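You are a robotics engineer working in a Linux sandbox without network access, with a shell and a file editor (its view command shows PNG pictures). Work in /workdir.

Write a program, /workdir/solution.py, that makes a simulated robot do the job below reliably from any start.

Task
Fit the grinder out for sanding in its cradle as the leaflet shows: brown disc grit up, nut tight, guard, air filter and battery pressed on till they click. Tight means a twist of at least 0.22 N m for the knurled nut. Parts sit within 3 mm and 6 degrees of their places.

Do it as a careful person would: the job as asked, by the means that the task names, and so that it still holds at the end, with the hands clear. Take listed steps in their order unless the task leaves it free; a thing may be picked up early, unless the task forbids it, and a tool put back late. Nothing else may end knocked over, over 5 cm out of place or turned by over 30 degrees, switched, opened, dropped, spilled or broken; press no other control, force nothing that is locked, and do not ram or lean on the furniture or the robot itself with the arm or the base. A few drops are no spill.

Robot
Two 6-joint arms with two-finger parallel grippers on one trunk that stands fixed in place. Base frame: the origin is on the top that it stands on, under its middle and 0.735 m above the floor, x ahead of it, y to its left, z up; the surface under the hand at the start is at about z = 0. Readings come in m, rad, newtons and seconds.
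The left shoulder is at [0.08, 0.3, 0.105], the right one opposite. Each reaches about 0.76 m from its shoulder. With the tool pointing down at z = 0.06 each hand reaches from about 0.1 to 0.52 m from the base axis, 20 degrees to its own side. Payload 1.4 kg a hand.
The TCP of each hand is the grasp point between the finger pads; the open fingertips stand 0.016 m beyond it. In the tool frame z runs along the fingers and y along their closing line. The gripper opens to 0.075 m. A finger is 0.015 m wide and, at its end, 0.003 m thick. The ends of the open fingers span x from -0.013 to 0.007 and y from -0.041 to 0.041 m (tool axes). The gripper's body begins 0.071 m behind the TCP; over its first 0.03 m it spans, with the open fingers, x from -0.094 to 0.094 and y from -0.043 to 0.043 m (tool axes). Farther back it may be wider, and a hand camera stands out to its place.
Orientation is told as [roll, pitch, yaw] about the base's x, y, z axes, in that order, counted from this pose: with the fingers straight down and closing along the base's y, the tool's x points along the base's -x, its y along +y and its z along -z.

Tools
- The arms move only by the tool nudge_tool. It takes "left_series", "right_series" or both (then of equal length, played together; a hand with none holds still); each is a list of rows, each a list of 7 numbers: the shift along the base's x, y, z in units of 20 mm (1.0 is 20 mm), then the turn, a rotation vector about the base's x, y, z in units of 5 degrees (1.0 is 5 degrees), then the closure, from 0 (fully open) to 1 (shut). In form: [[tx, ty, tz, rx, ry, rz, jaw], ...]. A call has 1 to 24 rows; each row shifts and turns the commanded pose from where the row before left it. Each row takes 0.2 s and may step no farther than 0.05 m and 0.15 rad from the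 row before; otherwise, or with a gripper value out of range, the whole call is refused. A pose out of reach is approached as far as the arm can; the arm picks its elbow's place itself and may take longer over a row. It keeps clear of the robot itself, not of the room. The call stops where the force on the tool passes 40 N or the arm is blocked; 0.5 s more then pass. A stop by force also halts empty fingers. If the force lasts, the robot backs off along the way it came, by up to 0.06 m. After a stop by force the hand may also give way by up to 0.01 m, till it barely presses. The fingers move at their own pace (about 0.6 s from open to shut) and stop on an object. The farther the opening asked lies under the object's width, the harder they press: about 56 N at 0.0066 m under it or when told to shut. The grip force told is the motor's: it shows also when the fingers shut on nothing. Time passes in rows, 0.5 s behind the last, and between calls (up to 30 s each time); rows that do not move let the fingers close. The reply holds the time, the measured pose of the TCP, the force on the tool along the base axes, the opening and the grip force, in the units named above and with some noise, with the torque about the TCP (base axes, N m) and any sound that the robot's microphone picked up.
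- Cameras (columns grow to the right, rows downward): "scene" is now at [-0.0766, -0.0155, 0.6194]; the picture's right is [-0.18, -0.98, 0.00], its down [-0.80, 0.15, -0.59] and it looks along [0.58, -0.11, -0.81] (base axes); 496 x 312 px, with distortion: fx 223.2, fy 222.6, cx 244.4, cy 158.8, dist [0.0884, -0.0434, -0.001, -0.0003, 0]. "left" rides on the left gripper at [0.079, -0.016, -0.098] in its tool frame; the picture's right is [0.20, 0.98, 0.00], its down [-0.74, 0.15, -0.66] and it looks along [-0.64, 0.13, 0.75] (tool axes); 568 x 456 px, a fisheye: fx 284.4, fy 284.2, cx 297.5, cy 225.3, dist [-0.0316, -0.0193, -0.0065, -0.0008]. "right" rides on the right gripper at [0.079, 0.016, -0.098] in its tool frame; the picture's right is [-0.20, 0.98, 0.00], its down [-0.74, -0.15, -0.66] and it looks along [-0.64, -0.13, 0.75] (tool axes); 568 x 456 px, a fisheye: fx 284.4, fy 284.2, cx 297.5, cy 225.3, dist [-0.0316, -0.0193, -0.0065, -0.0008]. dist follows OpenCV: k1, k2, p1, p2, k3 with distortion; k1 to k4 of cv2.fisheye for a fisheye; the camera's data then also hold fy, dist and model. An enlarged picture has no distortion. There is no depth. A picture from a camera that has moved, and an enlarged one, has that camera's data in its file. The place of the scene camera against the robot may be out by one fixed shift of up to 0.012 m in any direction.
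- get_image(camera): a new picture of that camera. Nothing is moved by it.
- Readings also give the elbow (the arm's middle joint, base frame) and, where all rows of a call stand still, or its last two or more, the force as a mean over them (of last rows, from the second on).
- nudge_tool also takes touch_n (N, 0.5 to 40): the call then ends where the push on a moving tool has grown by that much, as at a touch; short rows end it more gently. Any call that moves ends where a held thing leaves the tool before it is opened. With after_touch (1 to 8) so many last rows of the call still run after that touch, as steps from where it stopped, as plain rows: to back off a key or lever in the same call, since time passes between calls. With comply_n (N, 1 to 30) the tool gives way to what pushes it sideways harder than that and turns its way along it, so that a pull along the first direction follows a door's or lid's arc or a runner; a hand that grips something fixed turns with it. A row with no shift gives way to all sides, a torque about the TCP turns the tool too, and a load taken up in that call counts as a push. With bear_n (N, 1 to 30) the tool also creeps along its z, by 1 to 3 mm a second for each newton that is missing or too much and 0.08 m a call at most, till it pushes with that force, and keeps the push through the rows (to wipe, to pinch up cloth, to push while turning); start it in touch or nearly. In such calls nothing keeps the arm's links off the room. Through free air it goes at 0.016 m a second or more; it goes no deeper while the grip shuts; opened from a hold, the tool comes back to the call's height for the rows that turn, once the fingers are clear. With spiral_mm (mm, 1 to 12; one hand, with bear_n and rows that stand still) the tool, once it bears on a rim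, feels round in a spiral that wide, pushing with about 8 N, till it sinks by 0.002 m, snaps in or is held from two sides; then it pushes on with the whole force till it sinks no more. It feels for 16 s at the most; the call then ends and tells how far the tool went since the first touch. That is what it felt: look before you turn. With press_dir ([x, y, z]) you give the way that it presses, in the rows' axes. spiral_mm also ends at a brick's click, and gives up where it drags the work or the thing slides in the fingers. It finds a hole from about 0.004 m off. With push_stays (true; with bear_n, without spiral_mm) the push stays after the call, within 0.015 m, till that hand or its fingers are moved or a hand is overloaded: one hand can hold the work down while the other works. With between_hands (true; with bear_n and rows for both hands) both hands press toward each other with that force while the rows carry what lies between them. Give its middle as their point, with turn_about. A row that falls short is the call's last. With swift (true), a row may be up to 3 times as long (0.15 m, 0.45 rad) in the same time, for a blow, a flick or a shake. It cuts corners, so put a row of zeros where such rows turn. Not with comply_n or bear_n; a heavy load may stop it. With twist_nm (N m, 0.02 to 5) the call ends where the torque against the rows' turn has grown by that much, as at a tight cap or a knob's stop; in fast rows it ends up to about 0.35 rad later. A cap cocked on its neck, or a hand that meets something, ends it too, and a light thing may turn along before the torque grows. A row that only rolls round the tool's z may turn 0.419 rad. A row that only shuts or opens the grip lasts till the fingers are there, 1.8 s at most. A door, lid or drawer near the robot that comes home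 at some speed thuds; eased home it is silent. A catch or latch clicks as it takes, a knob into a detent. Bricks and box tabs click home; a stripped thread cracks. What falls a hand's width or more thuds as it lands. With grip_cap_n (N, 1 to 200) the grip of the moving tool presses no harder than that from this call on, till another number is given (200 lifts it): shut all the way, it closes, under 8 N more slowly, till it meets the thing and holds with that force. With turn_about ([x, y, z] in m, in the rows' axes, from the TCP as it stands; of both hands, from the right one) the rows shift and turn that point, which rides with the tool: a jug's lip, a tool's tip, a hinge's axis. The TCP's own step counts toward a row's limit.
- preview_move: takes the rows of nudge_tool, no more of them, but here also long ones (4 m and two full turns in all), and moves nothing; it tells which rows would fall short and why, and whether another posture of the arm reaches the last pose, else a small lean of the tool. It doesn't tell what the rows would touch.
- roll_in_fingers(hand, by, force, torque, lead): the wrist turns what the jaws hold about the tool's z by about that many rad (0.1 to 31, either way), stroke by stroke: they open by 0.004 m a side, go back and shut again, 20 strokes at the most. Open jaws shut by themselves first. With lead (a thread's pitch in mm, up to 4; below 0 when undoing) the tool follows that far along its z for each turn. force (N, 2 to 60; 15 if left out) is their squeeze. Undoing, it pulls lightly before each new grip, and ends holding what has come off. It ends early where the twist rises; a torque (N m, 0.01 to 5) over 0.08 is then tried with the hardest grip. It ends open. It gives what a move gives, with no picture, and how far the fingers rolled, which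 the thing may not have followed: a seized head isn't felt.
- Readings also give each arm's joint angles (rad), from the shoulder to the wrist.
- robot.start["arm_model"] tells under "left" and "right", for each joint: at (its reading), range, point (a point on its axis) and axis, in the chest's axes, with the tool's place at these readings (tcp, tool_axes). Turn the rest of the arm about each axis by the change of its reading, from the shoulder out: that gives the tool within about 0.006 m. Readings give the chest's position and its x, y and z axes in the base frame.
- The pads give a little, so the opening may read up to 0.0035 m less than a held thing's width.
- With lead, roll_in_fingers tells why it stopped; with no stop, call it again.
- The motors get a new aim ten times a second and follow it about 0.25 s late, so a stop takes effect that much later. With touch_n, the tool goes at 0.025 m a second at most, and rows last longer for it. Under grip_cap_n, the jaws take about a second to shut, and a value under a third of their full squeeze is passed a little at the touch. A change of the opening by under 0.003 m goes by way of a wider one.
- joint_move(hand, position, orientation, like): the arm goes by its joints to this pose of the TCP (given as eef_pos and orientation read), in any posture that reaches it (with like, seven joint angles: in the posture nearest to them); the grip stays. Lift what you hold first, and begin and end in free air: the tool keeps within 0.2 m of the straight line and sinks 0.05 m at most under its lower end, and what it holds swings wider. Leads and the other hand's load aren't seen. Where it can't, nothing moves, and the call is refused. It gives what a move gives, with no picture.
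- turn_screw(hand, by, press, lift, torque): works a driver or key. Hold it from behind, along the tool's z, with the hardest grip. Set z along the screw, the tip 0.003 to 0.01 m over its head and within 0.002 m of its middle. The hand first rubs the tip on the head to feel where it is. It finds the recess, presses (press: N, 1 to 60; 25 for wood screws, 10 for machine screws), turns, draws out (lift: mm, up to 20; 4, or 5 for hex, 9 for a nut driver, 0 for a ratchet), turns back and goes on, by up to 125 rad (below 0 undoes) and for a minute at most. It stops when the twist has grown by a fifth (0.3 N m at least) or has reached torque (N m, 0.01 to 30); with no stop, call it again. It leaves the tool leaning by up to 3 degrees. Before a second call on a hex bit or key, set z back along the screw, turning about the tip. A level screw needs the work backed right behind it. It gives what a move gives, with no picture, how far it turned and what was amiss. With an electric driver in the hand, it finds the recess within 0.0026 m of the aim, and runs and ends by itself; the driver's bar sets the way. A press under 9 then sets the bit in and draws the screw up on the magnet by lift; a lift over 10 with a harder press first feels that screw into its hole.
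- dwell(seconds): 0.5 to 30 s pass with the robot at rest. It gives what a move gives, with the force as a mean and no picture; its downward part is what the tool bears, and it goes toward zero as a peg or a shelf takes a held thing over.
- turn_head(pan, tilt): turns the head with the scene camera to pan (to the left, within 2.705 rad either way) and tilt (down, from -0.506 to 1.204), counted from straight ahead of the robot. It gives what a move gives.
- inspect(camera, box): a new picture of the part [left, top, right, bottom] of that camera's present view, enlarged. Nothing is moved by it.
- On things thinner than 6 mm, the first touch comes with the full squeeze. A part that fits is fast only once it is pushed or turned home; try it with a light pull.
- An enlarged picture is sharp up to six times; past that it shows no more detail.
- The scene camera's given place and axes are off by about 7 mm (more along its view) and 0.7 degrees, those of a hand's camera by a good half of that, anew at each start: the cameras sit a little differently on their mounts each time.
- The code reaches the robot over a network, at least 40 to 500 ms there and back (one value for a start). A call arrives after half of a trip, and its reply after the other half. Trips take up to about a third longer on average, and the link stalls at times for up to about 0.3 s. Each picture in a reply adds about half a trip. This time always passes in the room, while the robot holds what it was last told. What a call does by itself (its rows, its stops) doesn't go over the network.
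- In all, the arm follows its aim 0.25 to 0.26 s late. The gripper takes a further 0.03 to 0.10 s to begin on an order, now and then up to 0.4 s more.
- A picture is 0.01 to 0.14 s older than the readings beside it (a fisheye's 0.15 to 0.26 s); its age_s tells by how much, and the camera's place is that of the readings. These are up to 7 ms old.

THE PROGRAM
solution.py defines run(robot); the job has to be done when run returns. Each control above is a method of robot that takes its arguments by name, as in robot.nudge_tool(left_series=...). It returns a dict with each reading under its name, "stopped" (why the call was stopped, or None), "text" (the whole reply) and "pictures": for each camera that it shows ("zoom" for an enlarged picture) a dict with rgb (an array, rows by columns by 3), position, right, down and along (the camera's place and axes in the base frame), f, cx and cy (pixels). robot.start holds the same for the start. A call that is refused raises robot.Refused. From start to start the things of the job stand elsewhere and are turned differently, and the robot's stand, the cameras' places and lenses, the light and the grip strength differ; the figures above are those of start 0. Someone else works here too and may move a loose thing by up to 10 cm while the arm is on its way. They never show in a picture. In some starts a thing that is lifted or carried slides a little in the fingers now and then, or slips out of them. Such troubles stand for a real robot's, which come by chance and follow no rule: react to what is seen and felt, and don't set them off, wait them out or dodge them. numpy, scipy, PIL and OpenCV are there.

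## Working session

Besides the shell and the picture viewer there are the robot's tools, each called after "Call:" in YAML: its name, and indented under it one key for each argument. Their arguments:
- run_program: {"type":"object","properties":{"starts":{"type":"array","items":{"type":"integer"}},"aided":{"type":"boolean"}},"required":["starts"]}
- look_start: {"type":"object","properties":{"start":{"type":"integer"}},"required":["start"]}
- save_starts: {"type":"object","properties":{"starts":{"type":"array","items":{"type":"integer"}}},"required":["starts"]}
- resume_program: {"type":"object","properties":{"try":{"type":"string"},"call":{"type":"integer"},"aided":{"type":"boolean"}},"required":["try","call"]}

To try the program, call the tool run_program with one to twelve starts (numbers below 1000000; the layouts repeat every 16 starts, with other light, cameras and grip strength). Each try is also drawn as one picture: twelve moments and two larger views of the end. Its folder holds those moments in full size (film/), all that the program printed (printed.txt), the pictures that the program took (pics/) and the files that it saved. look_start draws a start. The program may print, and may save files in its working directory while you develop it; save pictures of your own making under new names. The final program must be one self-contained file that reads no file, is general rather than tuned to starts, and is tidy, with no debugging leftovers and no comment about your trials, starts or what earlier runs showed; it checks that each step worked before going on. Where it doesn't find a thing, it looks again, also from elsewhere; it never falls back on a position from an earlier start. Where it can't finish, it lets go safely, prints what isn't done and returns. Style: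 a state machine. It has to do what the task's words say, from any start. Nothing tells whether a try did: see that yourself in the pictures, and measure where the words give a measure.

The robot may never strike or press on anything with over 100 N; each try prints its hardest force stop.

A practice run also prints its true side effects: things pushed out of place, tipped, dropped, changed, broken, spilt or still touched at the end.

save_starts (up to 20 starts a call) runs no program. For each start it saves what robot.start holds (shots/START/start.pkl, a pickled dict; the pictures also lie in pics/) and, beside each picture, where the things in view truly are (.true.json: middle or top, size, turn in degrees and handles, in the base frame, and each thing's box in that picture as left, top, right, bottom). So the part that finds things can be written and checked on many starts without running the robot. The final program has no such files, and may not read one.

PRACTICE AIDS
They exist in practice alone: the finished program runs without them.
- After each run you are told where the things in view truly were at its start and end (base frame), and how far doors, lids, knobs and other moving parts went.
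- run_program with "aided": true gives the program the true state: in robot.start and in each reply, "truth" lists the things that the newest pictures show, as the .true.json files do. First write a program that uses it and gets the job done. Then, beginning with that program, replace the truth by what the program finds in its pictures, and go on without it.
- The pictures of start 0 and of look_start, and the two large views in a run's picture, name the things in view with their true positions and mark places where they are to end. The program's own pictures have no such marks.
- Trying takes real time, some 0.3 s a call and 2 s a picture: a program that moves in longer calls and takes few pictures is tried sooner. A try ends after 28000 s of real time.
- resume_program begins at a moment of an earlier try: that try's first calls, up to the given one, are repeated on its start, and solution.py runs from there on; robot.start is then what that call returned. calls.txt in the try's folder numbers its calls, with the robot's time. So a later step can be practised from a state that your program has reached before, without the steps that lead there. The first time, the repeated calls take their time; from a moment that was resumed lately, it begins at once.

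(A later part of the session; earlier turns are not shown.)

```bash
cd /workdir; ls -la . src dev runs | head -100; cat build.sh
```

```text
.:
total 52
drwxr-xr-x  8 agent agent 4096 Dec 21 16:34 .
drwxr-xr-x 22 root  root  4096 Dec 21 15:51 ..
-rwxr-xr-x  1 agent agent  135 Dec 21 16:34 build.sh
drwxr-xr-x  2 agent agent 4096 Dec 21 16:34 dev
-rw-r--r--  1 agent agent  542 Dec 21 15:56 mont.py
drwxr-xr-x  2 agent agent 4096 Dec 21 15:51 pics
drwxr-xr-x 23 agent agent 4096 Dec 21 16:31 runs
drwxr-xr-x 18 agent agent 4096 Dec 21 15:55 shots
-rw-r--r--  1 agent agent 6691 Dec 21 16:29 solution.py
drwxr-xr-x  2 agent agent 4096 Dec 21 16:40 src
drwxr-xr-x  3 agent agent 4096 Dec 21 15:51 start0

dev:
total 62648
drwxr-xr-x 2 agent agent     4096 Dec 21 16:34 .
drwxr-xr-x 8 agent agent     4096 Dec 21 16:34 ..
-rw-r--r-- 1 agent agent      698 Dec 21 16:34 L.py
-rw-r--r-- 1 agent agent      482 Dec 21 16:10 armfit.py
-rw-r--r-- 1 agent agent     6410 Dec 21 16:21 ba.py
-rw-r--r-- 1 agent agent     2219 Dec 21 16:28 dim.json
-rw-r--r-- 1 agent agent     1884 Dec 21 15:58 e1.py
-rw-r--r-- 1 agent agent     2290 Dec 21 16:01 e2.py
-rw-r--r-- 1 agent agent     1610 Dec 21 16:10 e3.py
-rw-r--r-- 1 agent agent     2380 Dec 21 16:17 e4.py
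-rw-r--r-- 1 agent agent      430 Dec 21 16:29 e5.py
-rw-r--r-- 1 agent agent     4158 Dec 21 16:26 fingerfit.py
-rw-r--r-- 1 agent agent     2101 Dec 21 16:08 fit.py
-rw-r--r-- 1 agent agent     1939 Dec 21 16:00 kin.py
-rw-r--r-- 1 agent agent      724 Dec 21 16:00 kin0.py
-rw-r--r-- 1 agent agent     1610 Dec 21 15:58 lib0.py
-rw-r--r-- 1 agent agent     2712 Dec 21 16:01 lib1.py
-rw-r--r-- 1 agent agent     7925 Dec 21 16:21 models.py
-rw-r--r-- 1 agent agent      938 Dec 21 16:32 off.py
-rw-r--r-- 1 agent agent     6733 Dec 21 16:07 shape.py
-rw-r--r-- 1 agent agent 64050890 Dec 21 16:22 st46.pkl

runs:
total 92
drwxr-xr-x 23 agent agent 4096 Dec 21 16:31 .
drwxr-xr-x  8 agent agent 4096 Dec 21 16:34 ..
drwxr-xr-x  4 agent agent 4096 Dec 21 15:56 002_start0
drwxr-xr-x  4 agent agent 4096 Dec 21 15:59 003_start0
drwxr-xr-x  4 agent agent 4096 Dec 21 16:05 004_start2
drwxr-xr-x  4 agent agent 4096 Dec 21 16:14 005_start12
drwxr-xr-x  4 agent agent 4096 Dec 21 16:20 006_start28
drwxr-xr-x  4 agent agent 4096 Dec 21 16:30 007_start16
drwxr-xr-x  4 agent agent 4096 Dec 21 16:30 007_start17
drwxr-xr-x  4 agent agent 4096 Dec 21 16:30 007_start18
drwxr-xr-x  4 agent agent 4096 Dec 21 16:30 007_start19
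drwxr-xr-x  4 agent agent 4096 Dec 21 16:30 007_start20
drwxr-xr-x  4 agent agent 4096 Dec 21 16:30 007_start21
drwxr-xr-x  4 agent agent 4096 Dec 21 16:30 007_start22
drwxr-xr-x  4 agent agent 4096 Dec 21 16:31 007_start23
drwxr-xr-x  4 agent agent 4096 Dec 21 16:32 008_start24
drwxr-xr-x  4 agent agent 4096 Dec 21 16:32 008_start25
drwxr-xr-x  4 agent agent 4096 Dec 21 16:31 008_start26
drwxr-xr-x  4 agent agent 4096 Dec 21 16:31 008_start27
drwxr-xr-x  4 agent agent 4096 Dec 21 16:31 008_start28
drwxr-xr-x  4 agent agent 4096 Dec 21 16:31 008_start29
drwxr-xr-x  4 agent agent 4096 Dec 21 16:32 008_start30
drwxr-xr-x  4 agent agent 4096 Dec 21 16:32 008_start31

src:
total 84
drwxr-xr-x 2 agent agent  4096 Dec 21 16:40 .
drwxr-xr-x 8 agent agent  4096 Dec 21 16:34 ..
-rw-r--r-- 1 agent agent  2723 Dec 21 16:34 00_geometry.py
-rw-r--r-- 1 agent agent  3523 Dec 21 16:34 10_kinematics.py
-rw-r--r-- 1 agent agent 17275 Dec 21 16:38 20_shapes.py
-rw-r--r-- 1 agent agent 10371 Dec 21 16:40 30_vision.py
-rw-r--r-- 1 agent agent  6524 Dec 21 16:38 40_world.py
-rw-r--r-- 1 agent agent  5892 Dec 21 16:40 50_planner.py
-rw-r--r-- 1 agent agent  6338 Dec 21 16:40 60_arms.py
-rw-r--r-- 1 agent agent 11058 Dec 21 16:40 70_eyes.py
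#!/bin/sh
# usage: build.sh [extra dev files appended]
cd /workdir; cat src/*.py "$@" > solution.py; python3 -m py_compile solution.py
```

```bash
cd /workdir; cat src/00_geometry.py src/10_kinematics.py src/20_shapes.py
```

```text
"""Fits a cordless grinder out for sanding: guard, flange, pad, disc, nut, air filter, battery.

Edge models of the parts are laid on the camera pictures; a Kalman filter turns these fits into the poses of
the parts and the errors of arms and cameras. A state machine (class Job) fetches and fits one part after another.
"""
from dataclasses import dataclass
from functools import lru_cache
from itertools import product

import cv2
import numpy as np
from scipy.spatial import ConvexHull
from scipy.spatial.transform import Rotation

# ---------------------------------------------------------------------------------------------------------------------
# Geometry. A pose is a 4 x 4 matrix, a twist a shift followed by a rotation vector.
# ---------------------------------------------------------------------------------------------------------------------

MM = 0.001
DEG = np.pi / 180
EX, EY, EZ = np.eye(3)
norm = np.linalg.norm


def unit(v):
    v = np.asarray(v, float)
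    return v / (norm(v, axis=-1, keepdims=True) + 1e-12)


def wrap(angle):
    return (angle + np.pi) % (2 * np.pi) - np.pi


def shift(x=0.0, y=0.0, z=0.0):
    T = np.eye(4)
    T[:3, 3] = x, y, z
    return T


def turn(axis, angle):
    """The turn about the x, y or z axis (0, 1, 2); an array of angles gives an array of poses."""
    i, j = (axis + 1) % 3, (axis + 2) % 3
    T = np.zeros(np.shape(angle) + (4, 4))
    T[..., 3, 3] = T[..., axis, axis] = 1
    T[..., i, i] = T[..., j, j] = np.cos(angle)
    T[..., j, i] = np.sin(angle)
    T[..., i, j] = -np.sin(angle)
    return T


def pose(position, rotation):
    T = shift(*position)
    T[:3, :3] = rotation
    return T


def inverse(T):
    return pose(-T[:3, :3].T @ T[:3, 3], T[:3, :3].T)


def carry(T, X):
    """The points X as moved by the pose, or by each of the poses, T."""
    return X @ np.swapaxes(T[..., :3, :3], -1, -2) + T[..., None, :3, 3]


def from_twist(x):
    return pose(x[:3], Rotation.from_rotvec(x[3:]).as_matrix())


def to_twist(T):
    return np.r_[T[:3, 3], Rotation.from_matrix(T[:3, :3]).as_rotvec()]


def adjoint(T):
    R = T[:3, :3]
    return np.block([[R, np.cross(T[:3, 3], R.T).T], [np.zeros((3, 3)), R]])


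def between(A, B, share):
    """The pose that lies this share of the straight way from A to B."""
    return A @ from_twist(share * to_twist(inverse(A) @ B))


def yaw_of(T):
    return np.arctan2(T[1, 0], T[0, 0])


def lean_of(T):
    return np.arccos(np.clip(T[2, 2], -1, 1))


def circle(count, first=0.0, last=360.0):
    """Level unit vectors, evenly spread between two angles in degrees."""
    a = (first + (np.arange(count) + 0.5) / count * (last - first)) * DEG
    return np.stack([np.cos(a), np.sin(a), 0 * a], 1)


# ---------------------------------------------------------------------------------------------------------------------
# The arms' kinematics
# ---------------------------------------------------------------------------------------------------------------------

SIDES = {"left": 1.0, "right": -1.0}
JOINT_LOW = np.array([-2.58309, -1.53589, 0.03491, -1.53589, 0.03491, -2.05949])
JOINT_HIGH = np.array([3.01942, 2.05949, 3.05433, 1.53589, 3.10669, 2.05949])
SHOULDER, UPPER_ARM, FOREARM, WRIST = 0.02, 0.264, (0.245, 0.06), 0.074
ROLL_TO_TOOL = shift(0.1663, 0, -0.044) @ turn(1, np.pi / 2)
FINGERS_DOWN = np.diag([-1.0, 1.0, -1.0, 1.0])
FULL_GAP = 0.075


def base_of(side):
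    return np.array([0.06, 0.3 * SIDES[side], 0.105])


def link_frames(side, q):
    """The frames of the six links and of the tool, for one set of joint angles or an array of sets."""
    s, q = SIDES[side], np.moveaxis(np.asarray(q), -1, 0)
    steps = (shift(*base_of(side)) @ turn(2, -s * q[0]), shift(x=SHOULDER) @ turn(1, q[1]),
             shift(z=UPPER_ARM) @ turn(1, q[2] - np.pi / 2), shift(x=FOREARM[0], z=FOREARM[1]) @ turn(1, q[3]),
             shift(x=WRIST) @ turn(2, s * (q[4] - np.pi / 2)), turn(0, -s * q[5]), ROLL_TO_TOOL)
    frames = [steps[0]]
    for step in steps[1:]:
        frames.append(frames[-1] @ step)
    return frames


def tool_pose(side, q):
    return link_frames(side, q)[-1]


def joint_twists(side, q):
    """Each joint's twist about the base frame's origin, as columns."""
    s = SIDES[side]
    columns = []
    for frame, axis in zip(link_frames(side, q), (-s * EZ, EY, EY, EY, s * EZ, -s * EX)):
        axis = frame[:3, :3] @ axis
        columns.append(np.r_[np.cross(frame[:3, 3], axis), axis])
    return np.array(columns).T


def joint_angles(side, T):
    """The joint angles for one tool pose or an array of them, elbow up; NaN where it is out of reach."""
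    s, F = SIDES[side], T @ inverse(ROLL_TO_TOOL)
    w = F[..., :3, 3] - base_of(side)
    swing = np.arctan2(w[..., 1], w[..., 0])
    G = turn(2, -swing) @ F
    bend = np.arcsin(np.clip(G[..., 1, 0], -1, 1))
    pitch = wrap(np.arctan2(-G[..., 2, 0], G[..., 0, 0]) - np.pi / 2) + np.pi / 2
    H = turn(2, -bend) @ turn(1, -pitch) @ G
    out = np.hypot(w[..., 0], w[..., 1]) - SHOULDER - WRIST * np.cos(pitch)
    up = w[..., 2] + WRIST * np.sin(pitch)
    forearm = np.hypot(*FOREARM)
    cosine = (out ** 2 + up ** 2 - UPPER_ARM ** 2 - forearm ** 2) / (2 * UPPER_ARM * forearm)
    elbow = np.arccos(np.where(np.abs(cosine) <= 1, cosine, np.nan))
    q2 = np.arctan2(out, up) - np.arctan2(forearm * np.sin(elbow), UPPER_ARM + forearm * np.cos(elbow))
    q3 = elbow + np.arctan2(FOREARM[1], FOREARM[0])
    return np.stack([-s * swing, q2, q3, pitch + np.pi / 2 - q2 - q3, s * bend + np.pi / 2,
                     -s * np.arctan2(H[..., 2, 1], H[..., 1, 1])], -1)


def joint_room(q):
    """How far the joints are from their limits and the arm from being stretched out; below zero if out of reach."""
    low = np.where(np.arange(6) == 2, 0.45, JOINT_LOW)
    return np.nan_to_num(np.minimum(q - low, JOINT_HIGH - q).min(-1), nan=-1.0)


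def pointing(heading, tilt, roll=0.0):
    """The tool's turn with its fingers tilted from straight down toward a heading."""
    return turn(2, heading) @ turn(1, -tilt) @ FINGERS_DOWN @ turn(2, roll)


def tool_reading(reply, side):
    turned = Rotation.from_euler("xyz", reply[side + "_orientation"]).as_matrix()
    return pose(reply[side + "_eef_pos"], turned) @ FINGERS_DOWN


# ---------------------------------------------------------------------------------------------------------------------
# Shapes: edges for the cameras, convex solids for occlusion and clearance. The builders' measures are in mm.
# ---------------------------------------------------------------------------------------------------------------------

CREASE, OUTLINE, MARK, ROUND = range(4)


class Shape:
    """An edge sample holds its place, its direction, the normals of the two faces at it, a radius and a kind."""

    def __init__(self, step=3.0):
        self.step, self.samples, self.solids, self.patches = step, [], [], []

    def _edge(self, P, direction, first, second, radius, kind):
        if second is None:
            second, kind = first, MARK
        columns = (P * MM, unit(direction), unit(first), unit(second), [radius * MM], [kind])
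        self.samples.append(np.hstack([np.broadcast_to(c, (len(P), np.shape(c)[-1])) for c in columns]))

    def line(self, A, B, first, second=None, radius=0.0, kind=CREASE):
        A, B = np.array(A, float), np.array(B, float)
        count = max(2, round(norm(B - A) / self.step))
        self._edge(A + (np.arange(count)[:, None] + 0.5) / count * (B - A), B - A, first, second, radius, kind)

    def arc(self, R, z, first, second=None, radius=0.0, kind=CREASE, span=(0, 360), at=(0, 0, 0), axes=np.eye(3)):
        """An arc about the third axis; its faces' normals are given as (outward, along the axis)."""
        count = round(max(R / self.step, 3) * (span[1] - span[0]) * DEG)
        out, up = circle(count, *span) @ axes, axes[2]
        normals = [n and n[0] * out + n[1] * up for n in (first, second)]
        self._edge(at + R * out + z * up, np.cross(up, out), *normals, radius, kind)

    def rod(self, A, B, R, side=(0, 0, 0)):
        """The two outlines of a cylinder, or the one toward the given side."""
        self.line(A, B, side, side, R, ROUND)
        self.line(B, A, side, side, R, ROUND)

    def solid(self, points):
        self.solids.append(np.array(points, float) * MM)

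    def drum(self, *levels, at=(0, 0, 0)):
        """A round solid through the given (radius, height) pairs."""
        self.solid(np.vstack([at + R * circle(16 if R > 10 else 8) + z * EZ for R, z in levels]))

    def block(self, low, high):
        self.solid(list(product(*zip(low, high))))

    def box(self, corner, opposite, radius=0.0, kind=CREASE, skip=()):
        """A block and its edges, but for those of the faces in skip, given as (axis, 0 or 1)."""
        low, high = np.minimum(corner, opposite) * 1.0, np.maximum(corner, opposite) * 1.0
        ends, axes = np.array([low + radius, high - radius]), np.eye(3)
        for k, a, b in product(range(3), (0, 1), (0, 1)):
            i, j = (k + 1) % 3, (k + 2) % 3
            if (i, a) not in skip and (j, b) not in skip:
                A, B = ends.copy()
                A[i] = B[i] = ends[a, i]
                A[j] = B[j] = ends[b, j]
                self.line(A, B, axes[i] * (2 * a - 1), axes[j] * (2 * b - 1), radius, kind)
        self.block(low + 0.3 * radius, high - 0.3 * radius)

    def patch(self, colour, points):
        """Points at which a picture of the thing shows this colour."""
        self.patches.append((colour, np.array(points, float) * MM))

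    def finish(self):
        A = np.vstack(self.samples or [np.zeros((0, 14))])
        self.P, self.direction, self.first, self.second = np.split(A[:, :12], 4, axis=1)
        self.radius, self.kind = A[:, 12:13], A[:, 13]
        faces = [np.unique(ConvexHull(points).equations.round(6), axis=0) for points in self.solids]
        self.planes, self.starts = np.vstack(faces), np.cumsum([0] + [len(f) for f in faces[:-1]])
        corners = np.vstack(self.solids)
        self.low, self.high = corners.min(0), corners.max(0)
        self.middle, self.reach = (self.low + self.high) / 2, norm(self.high - self.low) / 2
        points = np.vstack([corners, self.P])
        self.skin = points[np.unique((points / 0.008).round(), axis=0, return_index=True)[1]]
        return self

    def contour(self, eye):
        """The edges as seen from the eye: points, outward normals, whether they face it, whether they are outline."""
        sight = unit(self.P - eye)
        a, b = (self.first * sight).sum(1), (self.second * sight).sum(1)
        mean, normal = unit(self.first + self.second), unit(np.cross(self.direction, sight))
        rounded, outward = self.kind == ROUND, (normal * mean).sum(1) >= 0
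        outline = rounded | (a * b < 0)
        grazed = unit(normal - sight * self.radius / norm(self.P - eye, axis=1, keepdims=True))
        normal = np.where(rounded[:, None], grazed, np.where(outward[:, None], normal, -normal))
        facing = np.where(rounded, outward, outline | ((np.maximum(a, b) < -0.12) & (self.kind != OUTLINE)))
        facing &= np.abs((self.direction * sight).sum(1)) < 0.97
        return self.P + self.radius * np.where(outline[:, None], normal, mean), normal, facing, outline

    def hides(self, eye, X, slack=0.002):
        """Which of the points X lie behind this thing as seen from the eye."""
        length, sight = norm(X - eye, axis=1), unit(X - eye)
        hidden = norm(np.cross(sight, self.middle - eye), axis=1) < self.reach
        rate = sight[hidden] @ self.planes[:, :3].T
        rate[np.abs(rate) < 1e-9] = 1e-9
        way = -(self.planes[:, :3] @ eye + self.planes[:, 3]) / rate
        enter = np.maximum.reduceat(np.where(rate < 0, way, -9), self.starts, 1)
        leave = np.minimum.reduceat(np.where(rate > 0, way, 9), self.starts, 1)
        hidden[hidden] = ((enter < leave) & (leave > 0) & (enter < length[hidden, None] - slack)).any(1)
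        return hidden

    def distance(self, X, matters):
        """A lower bound of the points' distances from the thing; it is close where they are under matters."""
        distance = np.maximum(self.low - X, X - self.high).max(-1)
        near = distance < matters
        heights = X[near] @ self.planes[:, :3].T + self.planes[:, 3]
        distance[near] = np.maximum(distance[near], np.maximum.reduceat(heights, self.starts, 1).min(1))
        return distance


def lattice(*values):
    return list(product(*values))


def grinder_shape():
    """Origin under the spindle on the table, x toward the battery, y along the side handle."""
    s = Shape()
    s.rod((0, 0, 125), (0, 0, 161.5), 4.6)
    s.arc(4.4, 163.7, (0, 1))
    s.drum((4.7, 121), (4.7, 164))
    s.arc(8.8, 121.7, (0, 1))
    s.arc(20.1, 119.8, (0, 1), (1, 0), 1.9)
    s.rod((0, 0, 100), (0, 0, 119), 22)
    s.arc(22, 98.6, (0, 1), (1, 0))
    s.drum((22, 98), (22, 121.5))
    head, motor, grip = (33.1, 33.0, 104.9, 16.3), (28.3, 46.8, 102.0, 22.7), (24.4, 49.6, 98.7, 16.0)

    def section(x, half, low, high, r):
        return [(x, side * (half - r + r * np.cos(a)), z + up * r * np.sin(a))
                for side in (-1, 1) for z, up in ((low + r, -1), (high - r, 1)) for a in np.arange(4) * np.pi / 6]

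    for x, (half, low, high, r) in ((40.2, head), (115.4, motor)):
        s.line((x, r - half, high), (x, half - r, high), EZ)
        for side, span in ((1, (0, 90)), (-1, (90, 180))):
            s.line((x, side * half, low + r), (x, side * half, high - r), side * EY)
            s.arc(r, 0, (1, 0), span=span, at=(x, side * (half - r), high - r), axes=np.array([EY, EZ, EX]))
    for (x0, x1, (half, low, high, r)), side in product(((20, 50, head), (75, 115, motor), (132, 180, grip)), (-1, 1)):
        for z, up in ((low + r, -1), (high - r, 1)):
            s.line((x0, side * (half - r), z), (x1, side * (half - r), z), side * EY, up * EZ, r, OUTLINE)
    s.solid(section(-31, 12, 45, 85, 8) + section(-15, *head) + section(52, *head))
    s.solid(section(52, *head) + section(70, *motor))
    s.solid(section(70, *motor) + section(116, *motor))
    s.solid(section(115, *grip) + section(190, *grip))
    s.solid(section(188, *grip) + section(206, 27, 30, 109, 6))
    s.box((205.6, -28.8, 28.3), (215.1, 28.8, 111.4), 1.4)
    for side in (-1, 1):
        s.box((215.1, side * 20.4, 33.3), (223.5, side * 29, 103.5), 0.5)
        s.box((220.4, side * 14.6, 33.3), (223.5, side * 20.4, 103.5), 0.5, skip=[(1, int(side > 0))])
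        for x in (136.8 + 5.5 * slot + edge for slot in range(6) for edge in (0, 2.6)):
            s.line((x, side * 24.2, 60), (x, side * 24.2, 84), side * EY)
    s.box((70.4, -32.9, 67.9), (94.7, -22, 80.7), 1.5)
    s.rod((2, 70, 73.6), (2, 120, 73.6), 14.4)
    s.solid([(2 + 15 * x, y, 73.6 + 15 * z) for x, z, _ in circle(8) for y in (30, 135)])
    s.patch("purple", lattice(range(48, 112, 8), (-14, 0, 14), (88, 96)))
    s.patch("dark", lattice(range(125, 200, 10), (-10, 10), (70, 90)) + lattice([2], range(60, 130, 8), [74]))
    s.patch("grey", lattice((-12, 0, 12, 24), (-14, 0, 14), (80, 98)))
    return s.finish()


def cradle_shape():
    """In the frame of a grinder that lies in its place."""
    s, foot = Shape(4.0), [(2, 0)]
    s.box((-59.4, -60, 0), (235.5, 60, 13.3), 0.3)
    s.box((-47.4, -29.1, 13.3), (-32.3, 29.1, 79.3), 0.3, skip=foot)
    s.box((-33.2, -33.9, 13.3), (11.8, 33.9, 38.3), 0.3, skip=foot)
    for side in (-1, 1):
        s.box((30.8, side * 34.8, 13.3), (56.2, side * 49.6, 83.9), 0.3, skip=foot)
        s.box((196.9, side * 30.5, 13.3), (218.3, side * 45.5, 78.9), 0.3, skip=foot)
        for x in (-47.4, 100.8):
            s.arc(3.6, 15.1, (0, 1), at=(x, side * 48.1, 0))
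    return s.finish()


def guard_shape():
    """Origin in the middle of the ring's underside, x toward the shield."""
    s, half = Shape(), (-90, 90)
    s.arc(23, 14.7, (0, 1), (-1, 0), kind=OUTLINE)
    s.arc(23, 0, (0, -1), (-1, 0), kind=OUTLINE)
    s.arc(27.7, 14.7, (0, 1), (1, 0), kind=OUTLINE, span=(90, 270))
    s.arc(27.7, 0, (0, -1), (1, 0))
    s.rod((0, 0, 1), (0, 0, 13.7), 27.7)
    for R, z, first, second in ((58, 53.4, (0, 1), (1, 0)), (56, 53.4, (0, 1), (-1, 0)),
                                (58, 17.4, (1, -1), (1, 0)), (54.2, 13.6, (0, -1), (1, -1))):
        s.arc(R, z, first, second, kind=OUTLINE, span=half)
    s.rod((0, 0, 17.4), (0, 0, 52.4), 58, EX)
    for side in (-1, 1):
        s.line((0, side * 58, 17.4), (0, side * 58, 53.4), side * EY, -EX, kind=OUTLINE)
        s.line((0, side * 56, 17.4), (0, side * 56, 53.4), -side * EY, -EX, kind=OUTLINE)
        s.line((0, side * 27.7, 14.7), (0, side * 53, 14.7), EZ, -EX, kind=OUTLINE)
        s.line((0, side * 27.7, 13.6), (0, side * 53, 13.6), -EZ, -EX, kind=OUTLINE)
    for radii, heights, first, last, count in (((23.3, 27.7), (0, 14.7), 0, 360, 12), ((27, 55), (13.4, 14.9), *half, 6),
                                               ((56.3, 58), (16, 53.4), *half, 12)):
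        angles = np.linspace(first, last, count + 1) * DEG
        for pair in zip(angles, angles[1:]):
            s.solid([(r * np.cos(a), r * np.sin(a), z) for r, a, z in product(radii, pair, heights)])
    s.box((-35.9, -7.9, 0.8), (-27.3, 7.9, 14.4), 1.0, OUTLINE)
    s.patch("dark", np.vstack([R * circle(12, -80, 80) + z * EZ for R, z in ((57, 45), (57, 25), (40, 14))]))
    s.patch("orange", lattice((-33, -30), (-4, 0, 4), (7, 13)))
    return s.finish()


def flange_shape():
    s = Shape(2.0)
    s.arc(4.9, 7.6, (0, 1), (-1, 0))
    s.arc(18.7, 7.3, (0, 1), (1, 0), 0.3)
    s.arc(18.7, 0.3, (0, -1), (1, 0), 0.3)
    s.rod((0, 0, 0.3), (0, 0, 7.3), 19)
    s.drum((19, 0), (19, 7.6))
    s.patch("grey", np.vstack([R * circle(12) + 7.6 * EZ for R in (9, 15)]))
    return s.finish()


def nut_shape():
    s = Shape(2.0)
    s.arc(4.9, 13.5, (0, 1), (-1, 0))
    s.arc(18, 13.5, (0, 1), (1, 1))
    s.arc(19.3, 11.2, (1, 1), (1, 0), kind=OUTLINE)
    s.arc(19.3, 2.4, (1, -1), (1, 0), kind=OUTLINE)
    s.arc(18, 0, (0, -1), (1, -1))
    s.rod((0, 0, 2), (0, 0, 12), 19.6)
    s.drum((17.8, 0), (19.4, 2), (19.4, 11.5), (17.8, 13.5))
    s.patch("gold", np.vstack([R * circle(12) + z * EZ for R, z in ((9, 13.5), (15, 13.5), (16, 6))]))
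    return s.finish()


def pad_shape():
    s = Shape()
    s.arc(5, 18, (0, 1), (-1, 0))
    s.arc(49, 17.2, (0, 1), (1, 0), 0.8, OUTLINE)
    s.arc(49.8, 11.5, (0.2, -1), (1, 0))
    s.rod((0, 0, 11.5), (0, 0, 17), 49.8)
    s.arc(17, 0, (0, -1), (1, -0.3))
    s.arc(18.8, 4.7, (0.2, -1), (1, -0.3))
    s.drum((18.8, 4.7), (50, 11.5), (50, 18))
    s.drum((17, 0), (18.8, 4.7))
    s.patch("red", np.vstack([R * circle(16) + 17 * EZ for R in (20, 44)]))
    return s.finish()


def disc_shape(colour):
    s = Shape()
    s.arc(49.6, 0.5, (0.01, 1), (0.01, -1), 0.5)
    s.drum((50, 0), (50, 1))
    s.patch(colour, np.vstack([R * circle(16) + EZ for R in (20, 44)]))
    return s.finish()


def stand_shape():
    s = Shape()
    s.rod((0, 0, 12), (0, 0, 58), 14.8)
    s.arc(25.1, 6.6, (0, 1), (1, 0), 1.0)
    s.arc(26.1, 0, (0, -1), (1, 0))
    for levels in (((26.1, 0), (26.1, 7.6)), ((15, 0), (15, 60)), ((4, 60), (4, 66))):
        s.drum(*levels)
    return s.finish()


def filter_shape():
    """Origin between its feet, x along the body that it straddles."""
    s = Shape()
    s.box((-20.9, -28.4, 40.4), (20.9, 28.4, 44.1), 1.3, OUTLINE)
    for side in (-1, 1):
        s.box((-20.9, side * 24.6, 0), (20.9, side * 28.4, 40.4), 1.3, OUTLINE, skip=[(2, 1)])
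    s.patch("orange", lattice((-17, -6, 6, 17), (-25, -12, 0, 12, 25), [44]) + lattice((-18, 18), (-27, 27), (8, 25)))
    return s.finish()


def battery_shape():
    """Origin in its underside, x away from the tongue."""
    s = Shape()
    s.box((-16.6, -31.3, 0), (27.5, 31.3, 98.6), 4.8, OUTLINE)
    s.box((-25, -20.3, 5.4), (-21.1, 20.3, 74.6), 0.5, OUTLINE)
    s.box((-21.1, -14.1, 5.4), (-16.6, 14.1, 74.6), 0.5, OUTLINE)
    s.box((-12.7, -12.9, 98.1), (1.1, 12.9, 100.6), 0.6, OUTLINE)
    for side in (-1, 1):
        s.line((19.6, side * 31.3, 6), (19.6, side * 31.3, 90.6), side * EY)
    s.patch("dark", lattice((-11, 22), (-26, 26), (8, 35, 62, 90)) + lattice((8, 16), (-20, 0, 20), [98]))
    s.patch("orange", lattice((-9, -3), (-8, 0, 8), [100]))
    return s.finish()


@lru_cache(maxsize=64)
def hand_shape(gap):
    """In the tool frame, with the fingers this many mm apart."""
    s, outlines = Shape(2.5), ((5.2, 3.1, 16), (6.7, 7.2, -13), (8.5, 19.9, -47.5))
    back = ((-5.8, 0.6, 16), (-19.6, 0.6, 0), (-57.6, 2.3, -48))
    for sign in (-1, 1):
        def at(x, y, z):
            return np.array([x, sign * (gap / 2 + y), z])

        inward, front = -sign * EY, [at(*p) for p in outlines]
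        s.line(at(5.2, 0.6, 15), at(8.1, 0.6, -40), EX, inward, kind=OUTLINE)
        s.line(at(5.2, 0.6, 16), at(*back[0]), EZ, inward, kind=OUTLINE)
        s.line(at(5.2, 1.1, 16), at(5.2, 2.6, 16), EZ, EX, kind=OUTLINE)
        for k, (A, B) in enumerate(zip(front, front[1:])):
            s.line(A, B, EX, sign * np.cross(A - B, EX), kind=OUTLINE)
            s.line(at(*back[k]), at(*back[k + 1]), inward, EZ - 1.2 * EX, kind=OUTLINE)
        s.solid([at(x, y, z) for z, xs, thick in ((16, (-5.8, 5.2), 3.1), (0, (-19.6, 6), 5.4), (-13, (-30, 6.7), 7.2))
                 for x in xs for y in (0.4, thick)])
        s.solid([at(x, y, z) for z, xs, thick in ((-13, (-30, 6.7), 7.2), (-48, (-58, 8.5), 20), (-71, (-80, 9), 23))
                 for x in xs for y in (0.4, thick)])
    s.block((-94, -45, -101), (12, 45, -68))
    return s.finish()


def row_of_balls(A, B, radius, count):
    return [(*p, radius) for p in np.linspace(A, B, count)]


# Balls (x, y, z, radius) that cover the links, by the index of their frames.
LINK_BALLS = {link: np.array(balls) * MM for link, balls in {
    1: row_of_balls((0, 0, 0), (0, 0, 264), 50, 7),
    2: row_of_balls((0, 0, 10), (50, 0, 60), 48, 2) + row_of_balls((90, 0, 60), (215, 0, 60), 40, 5),
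    3: row_of_balls((0, -14, 0), (0, 14, 0), 36, 2) + row_of_balls((35, 0, 45), (74, 0, 65), 42, 2),
    4: row_of_balls((-15, 0, 0), (55, 0, 0), 34, 4),
}.items()}


@lru_cache(maxsize=64)
def hand_balls(side, gap):
    """Balls that cover the hand and its camera, in the tool frame; those farther from the tips carry more margin."""
    balls = []
    for sign, z in product((-1, 1), (16, 12, 8, 3, -2, -8, -14, -21, -29, -38, -48, -58, -68)):
        front, back, thick = (np.interp(-z, (-16, 0, 13, 48, 71), values) for values in
                              ((5.2, 6, 6.7, 8.5, 9), (-5.8, -19.6, -30, -60, -84), (3.1, 5.4, 7.2, 20, 23)))
        across = np.linspace(back, front, 3 if z > 5 else 5)
        balls += [(x, sign * (gap / 2 + y), z, (16 - z) / 20) for x in across for y in (0, thick)]
    balls += [(x, y, -85, 19) for x in (-78, -52, -26, 0) for y in (-30, -10, 10, 30)]
    camera = (87, -17 * SIDES[side], -108)
    balls += row_of_balls((-10, 0, -127), camera, 13, 7) + [(*camera, 24)]
    return np.array(balls) * MM


def pillar_shape(radius, height):
    s = Shape()
    s.drum((radius, 0), (radius, height))
    return s.finish()


def arm_foot_shape():
    s = Shape()
    s.block((-50, -105, 0), (45, 105, 8))
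    s.drum((45, 0), (45, 70))
    return s.finish()


def leaflet_shape(width):
    """Origin in the middle of its foot, x toward its back."""
    s = Shape()
    s.solid([(x, y, z) for x, z in ((0, 0), (0, 15), (85, 275), (200, 275), (200, 0)) for y in (-width / 2, width / 2)])
    return s.finish()
```

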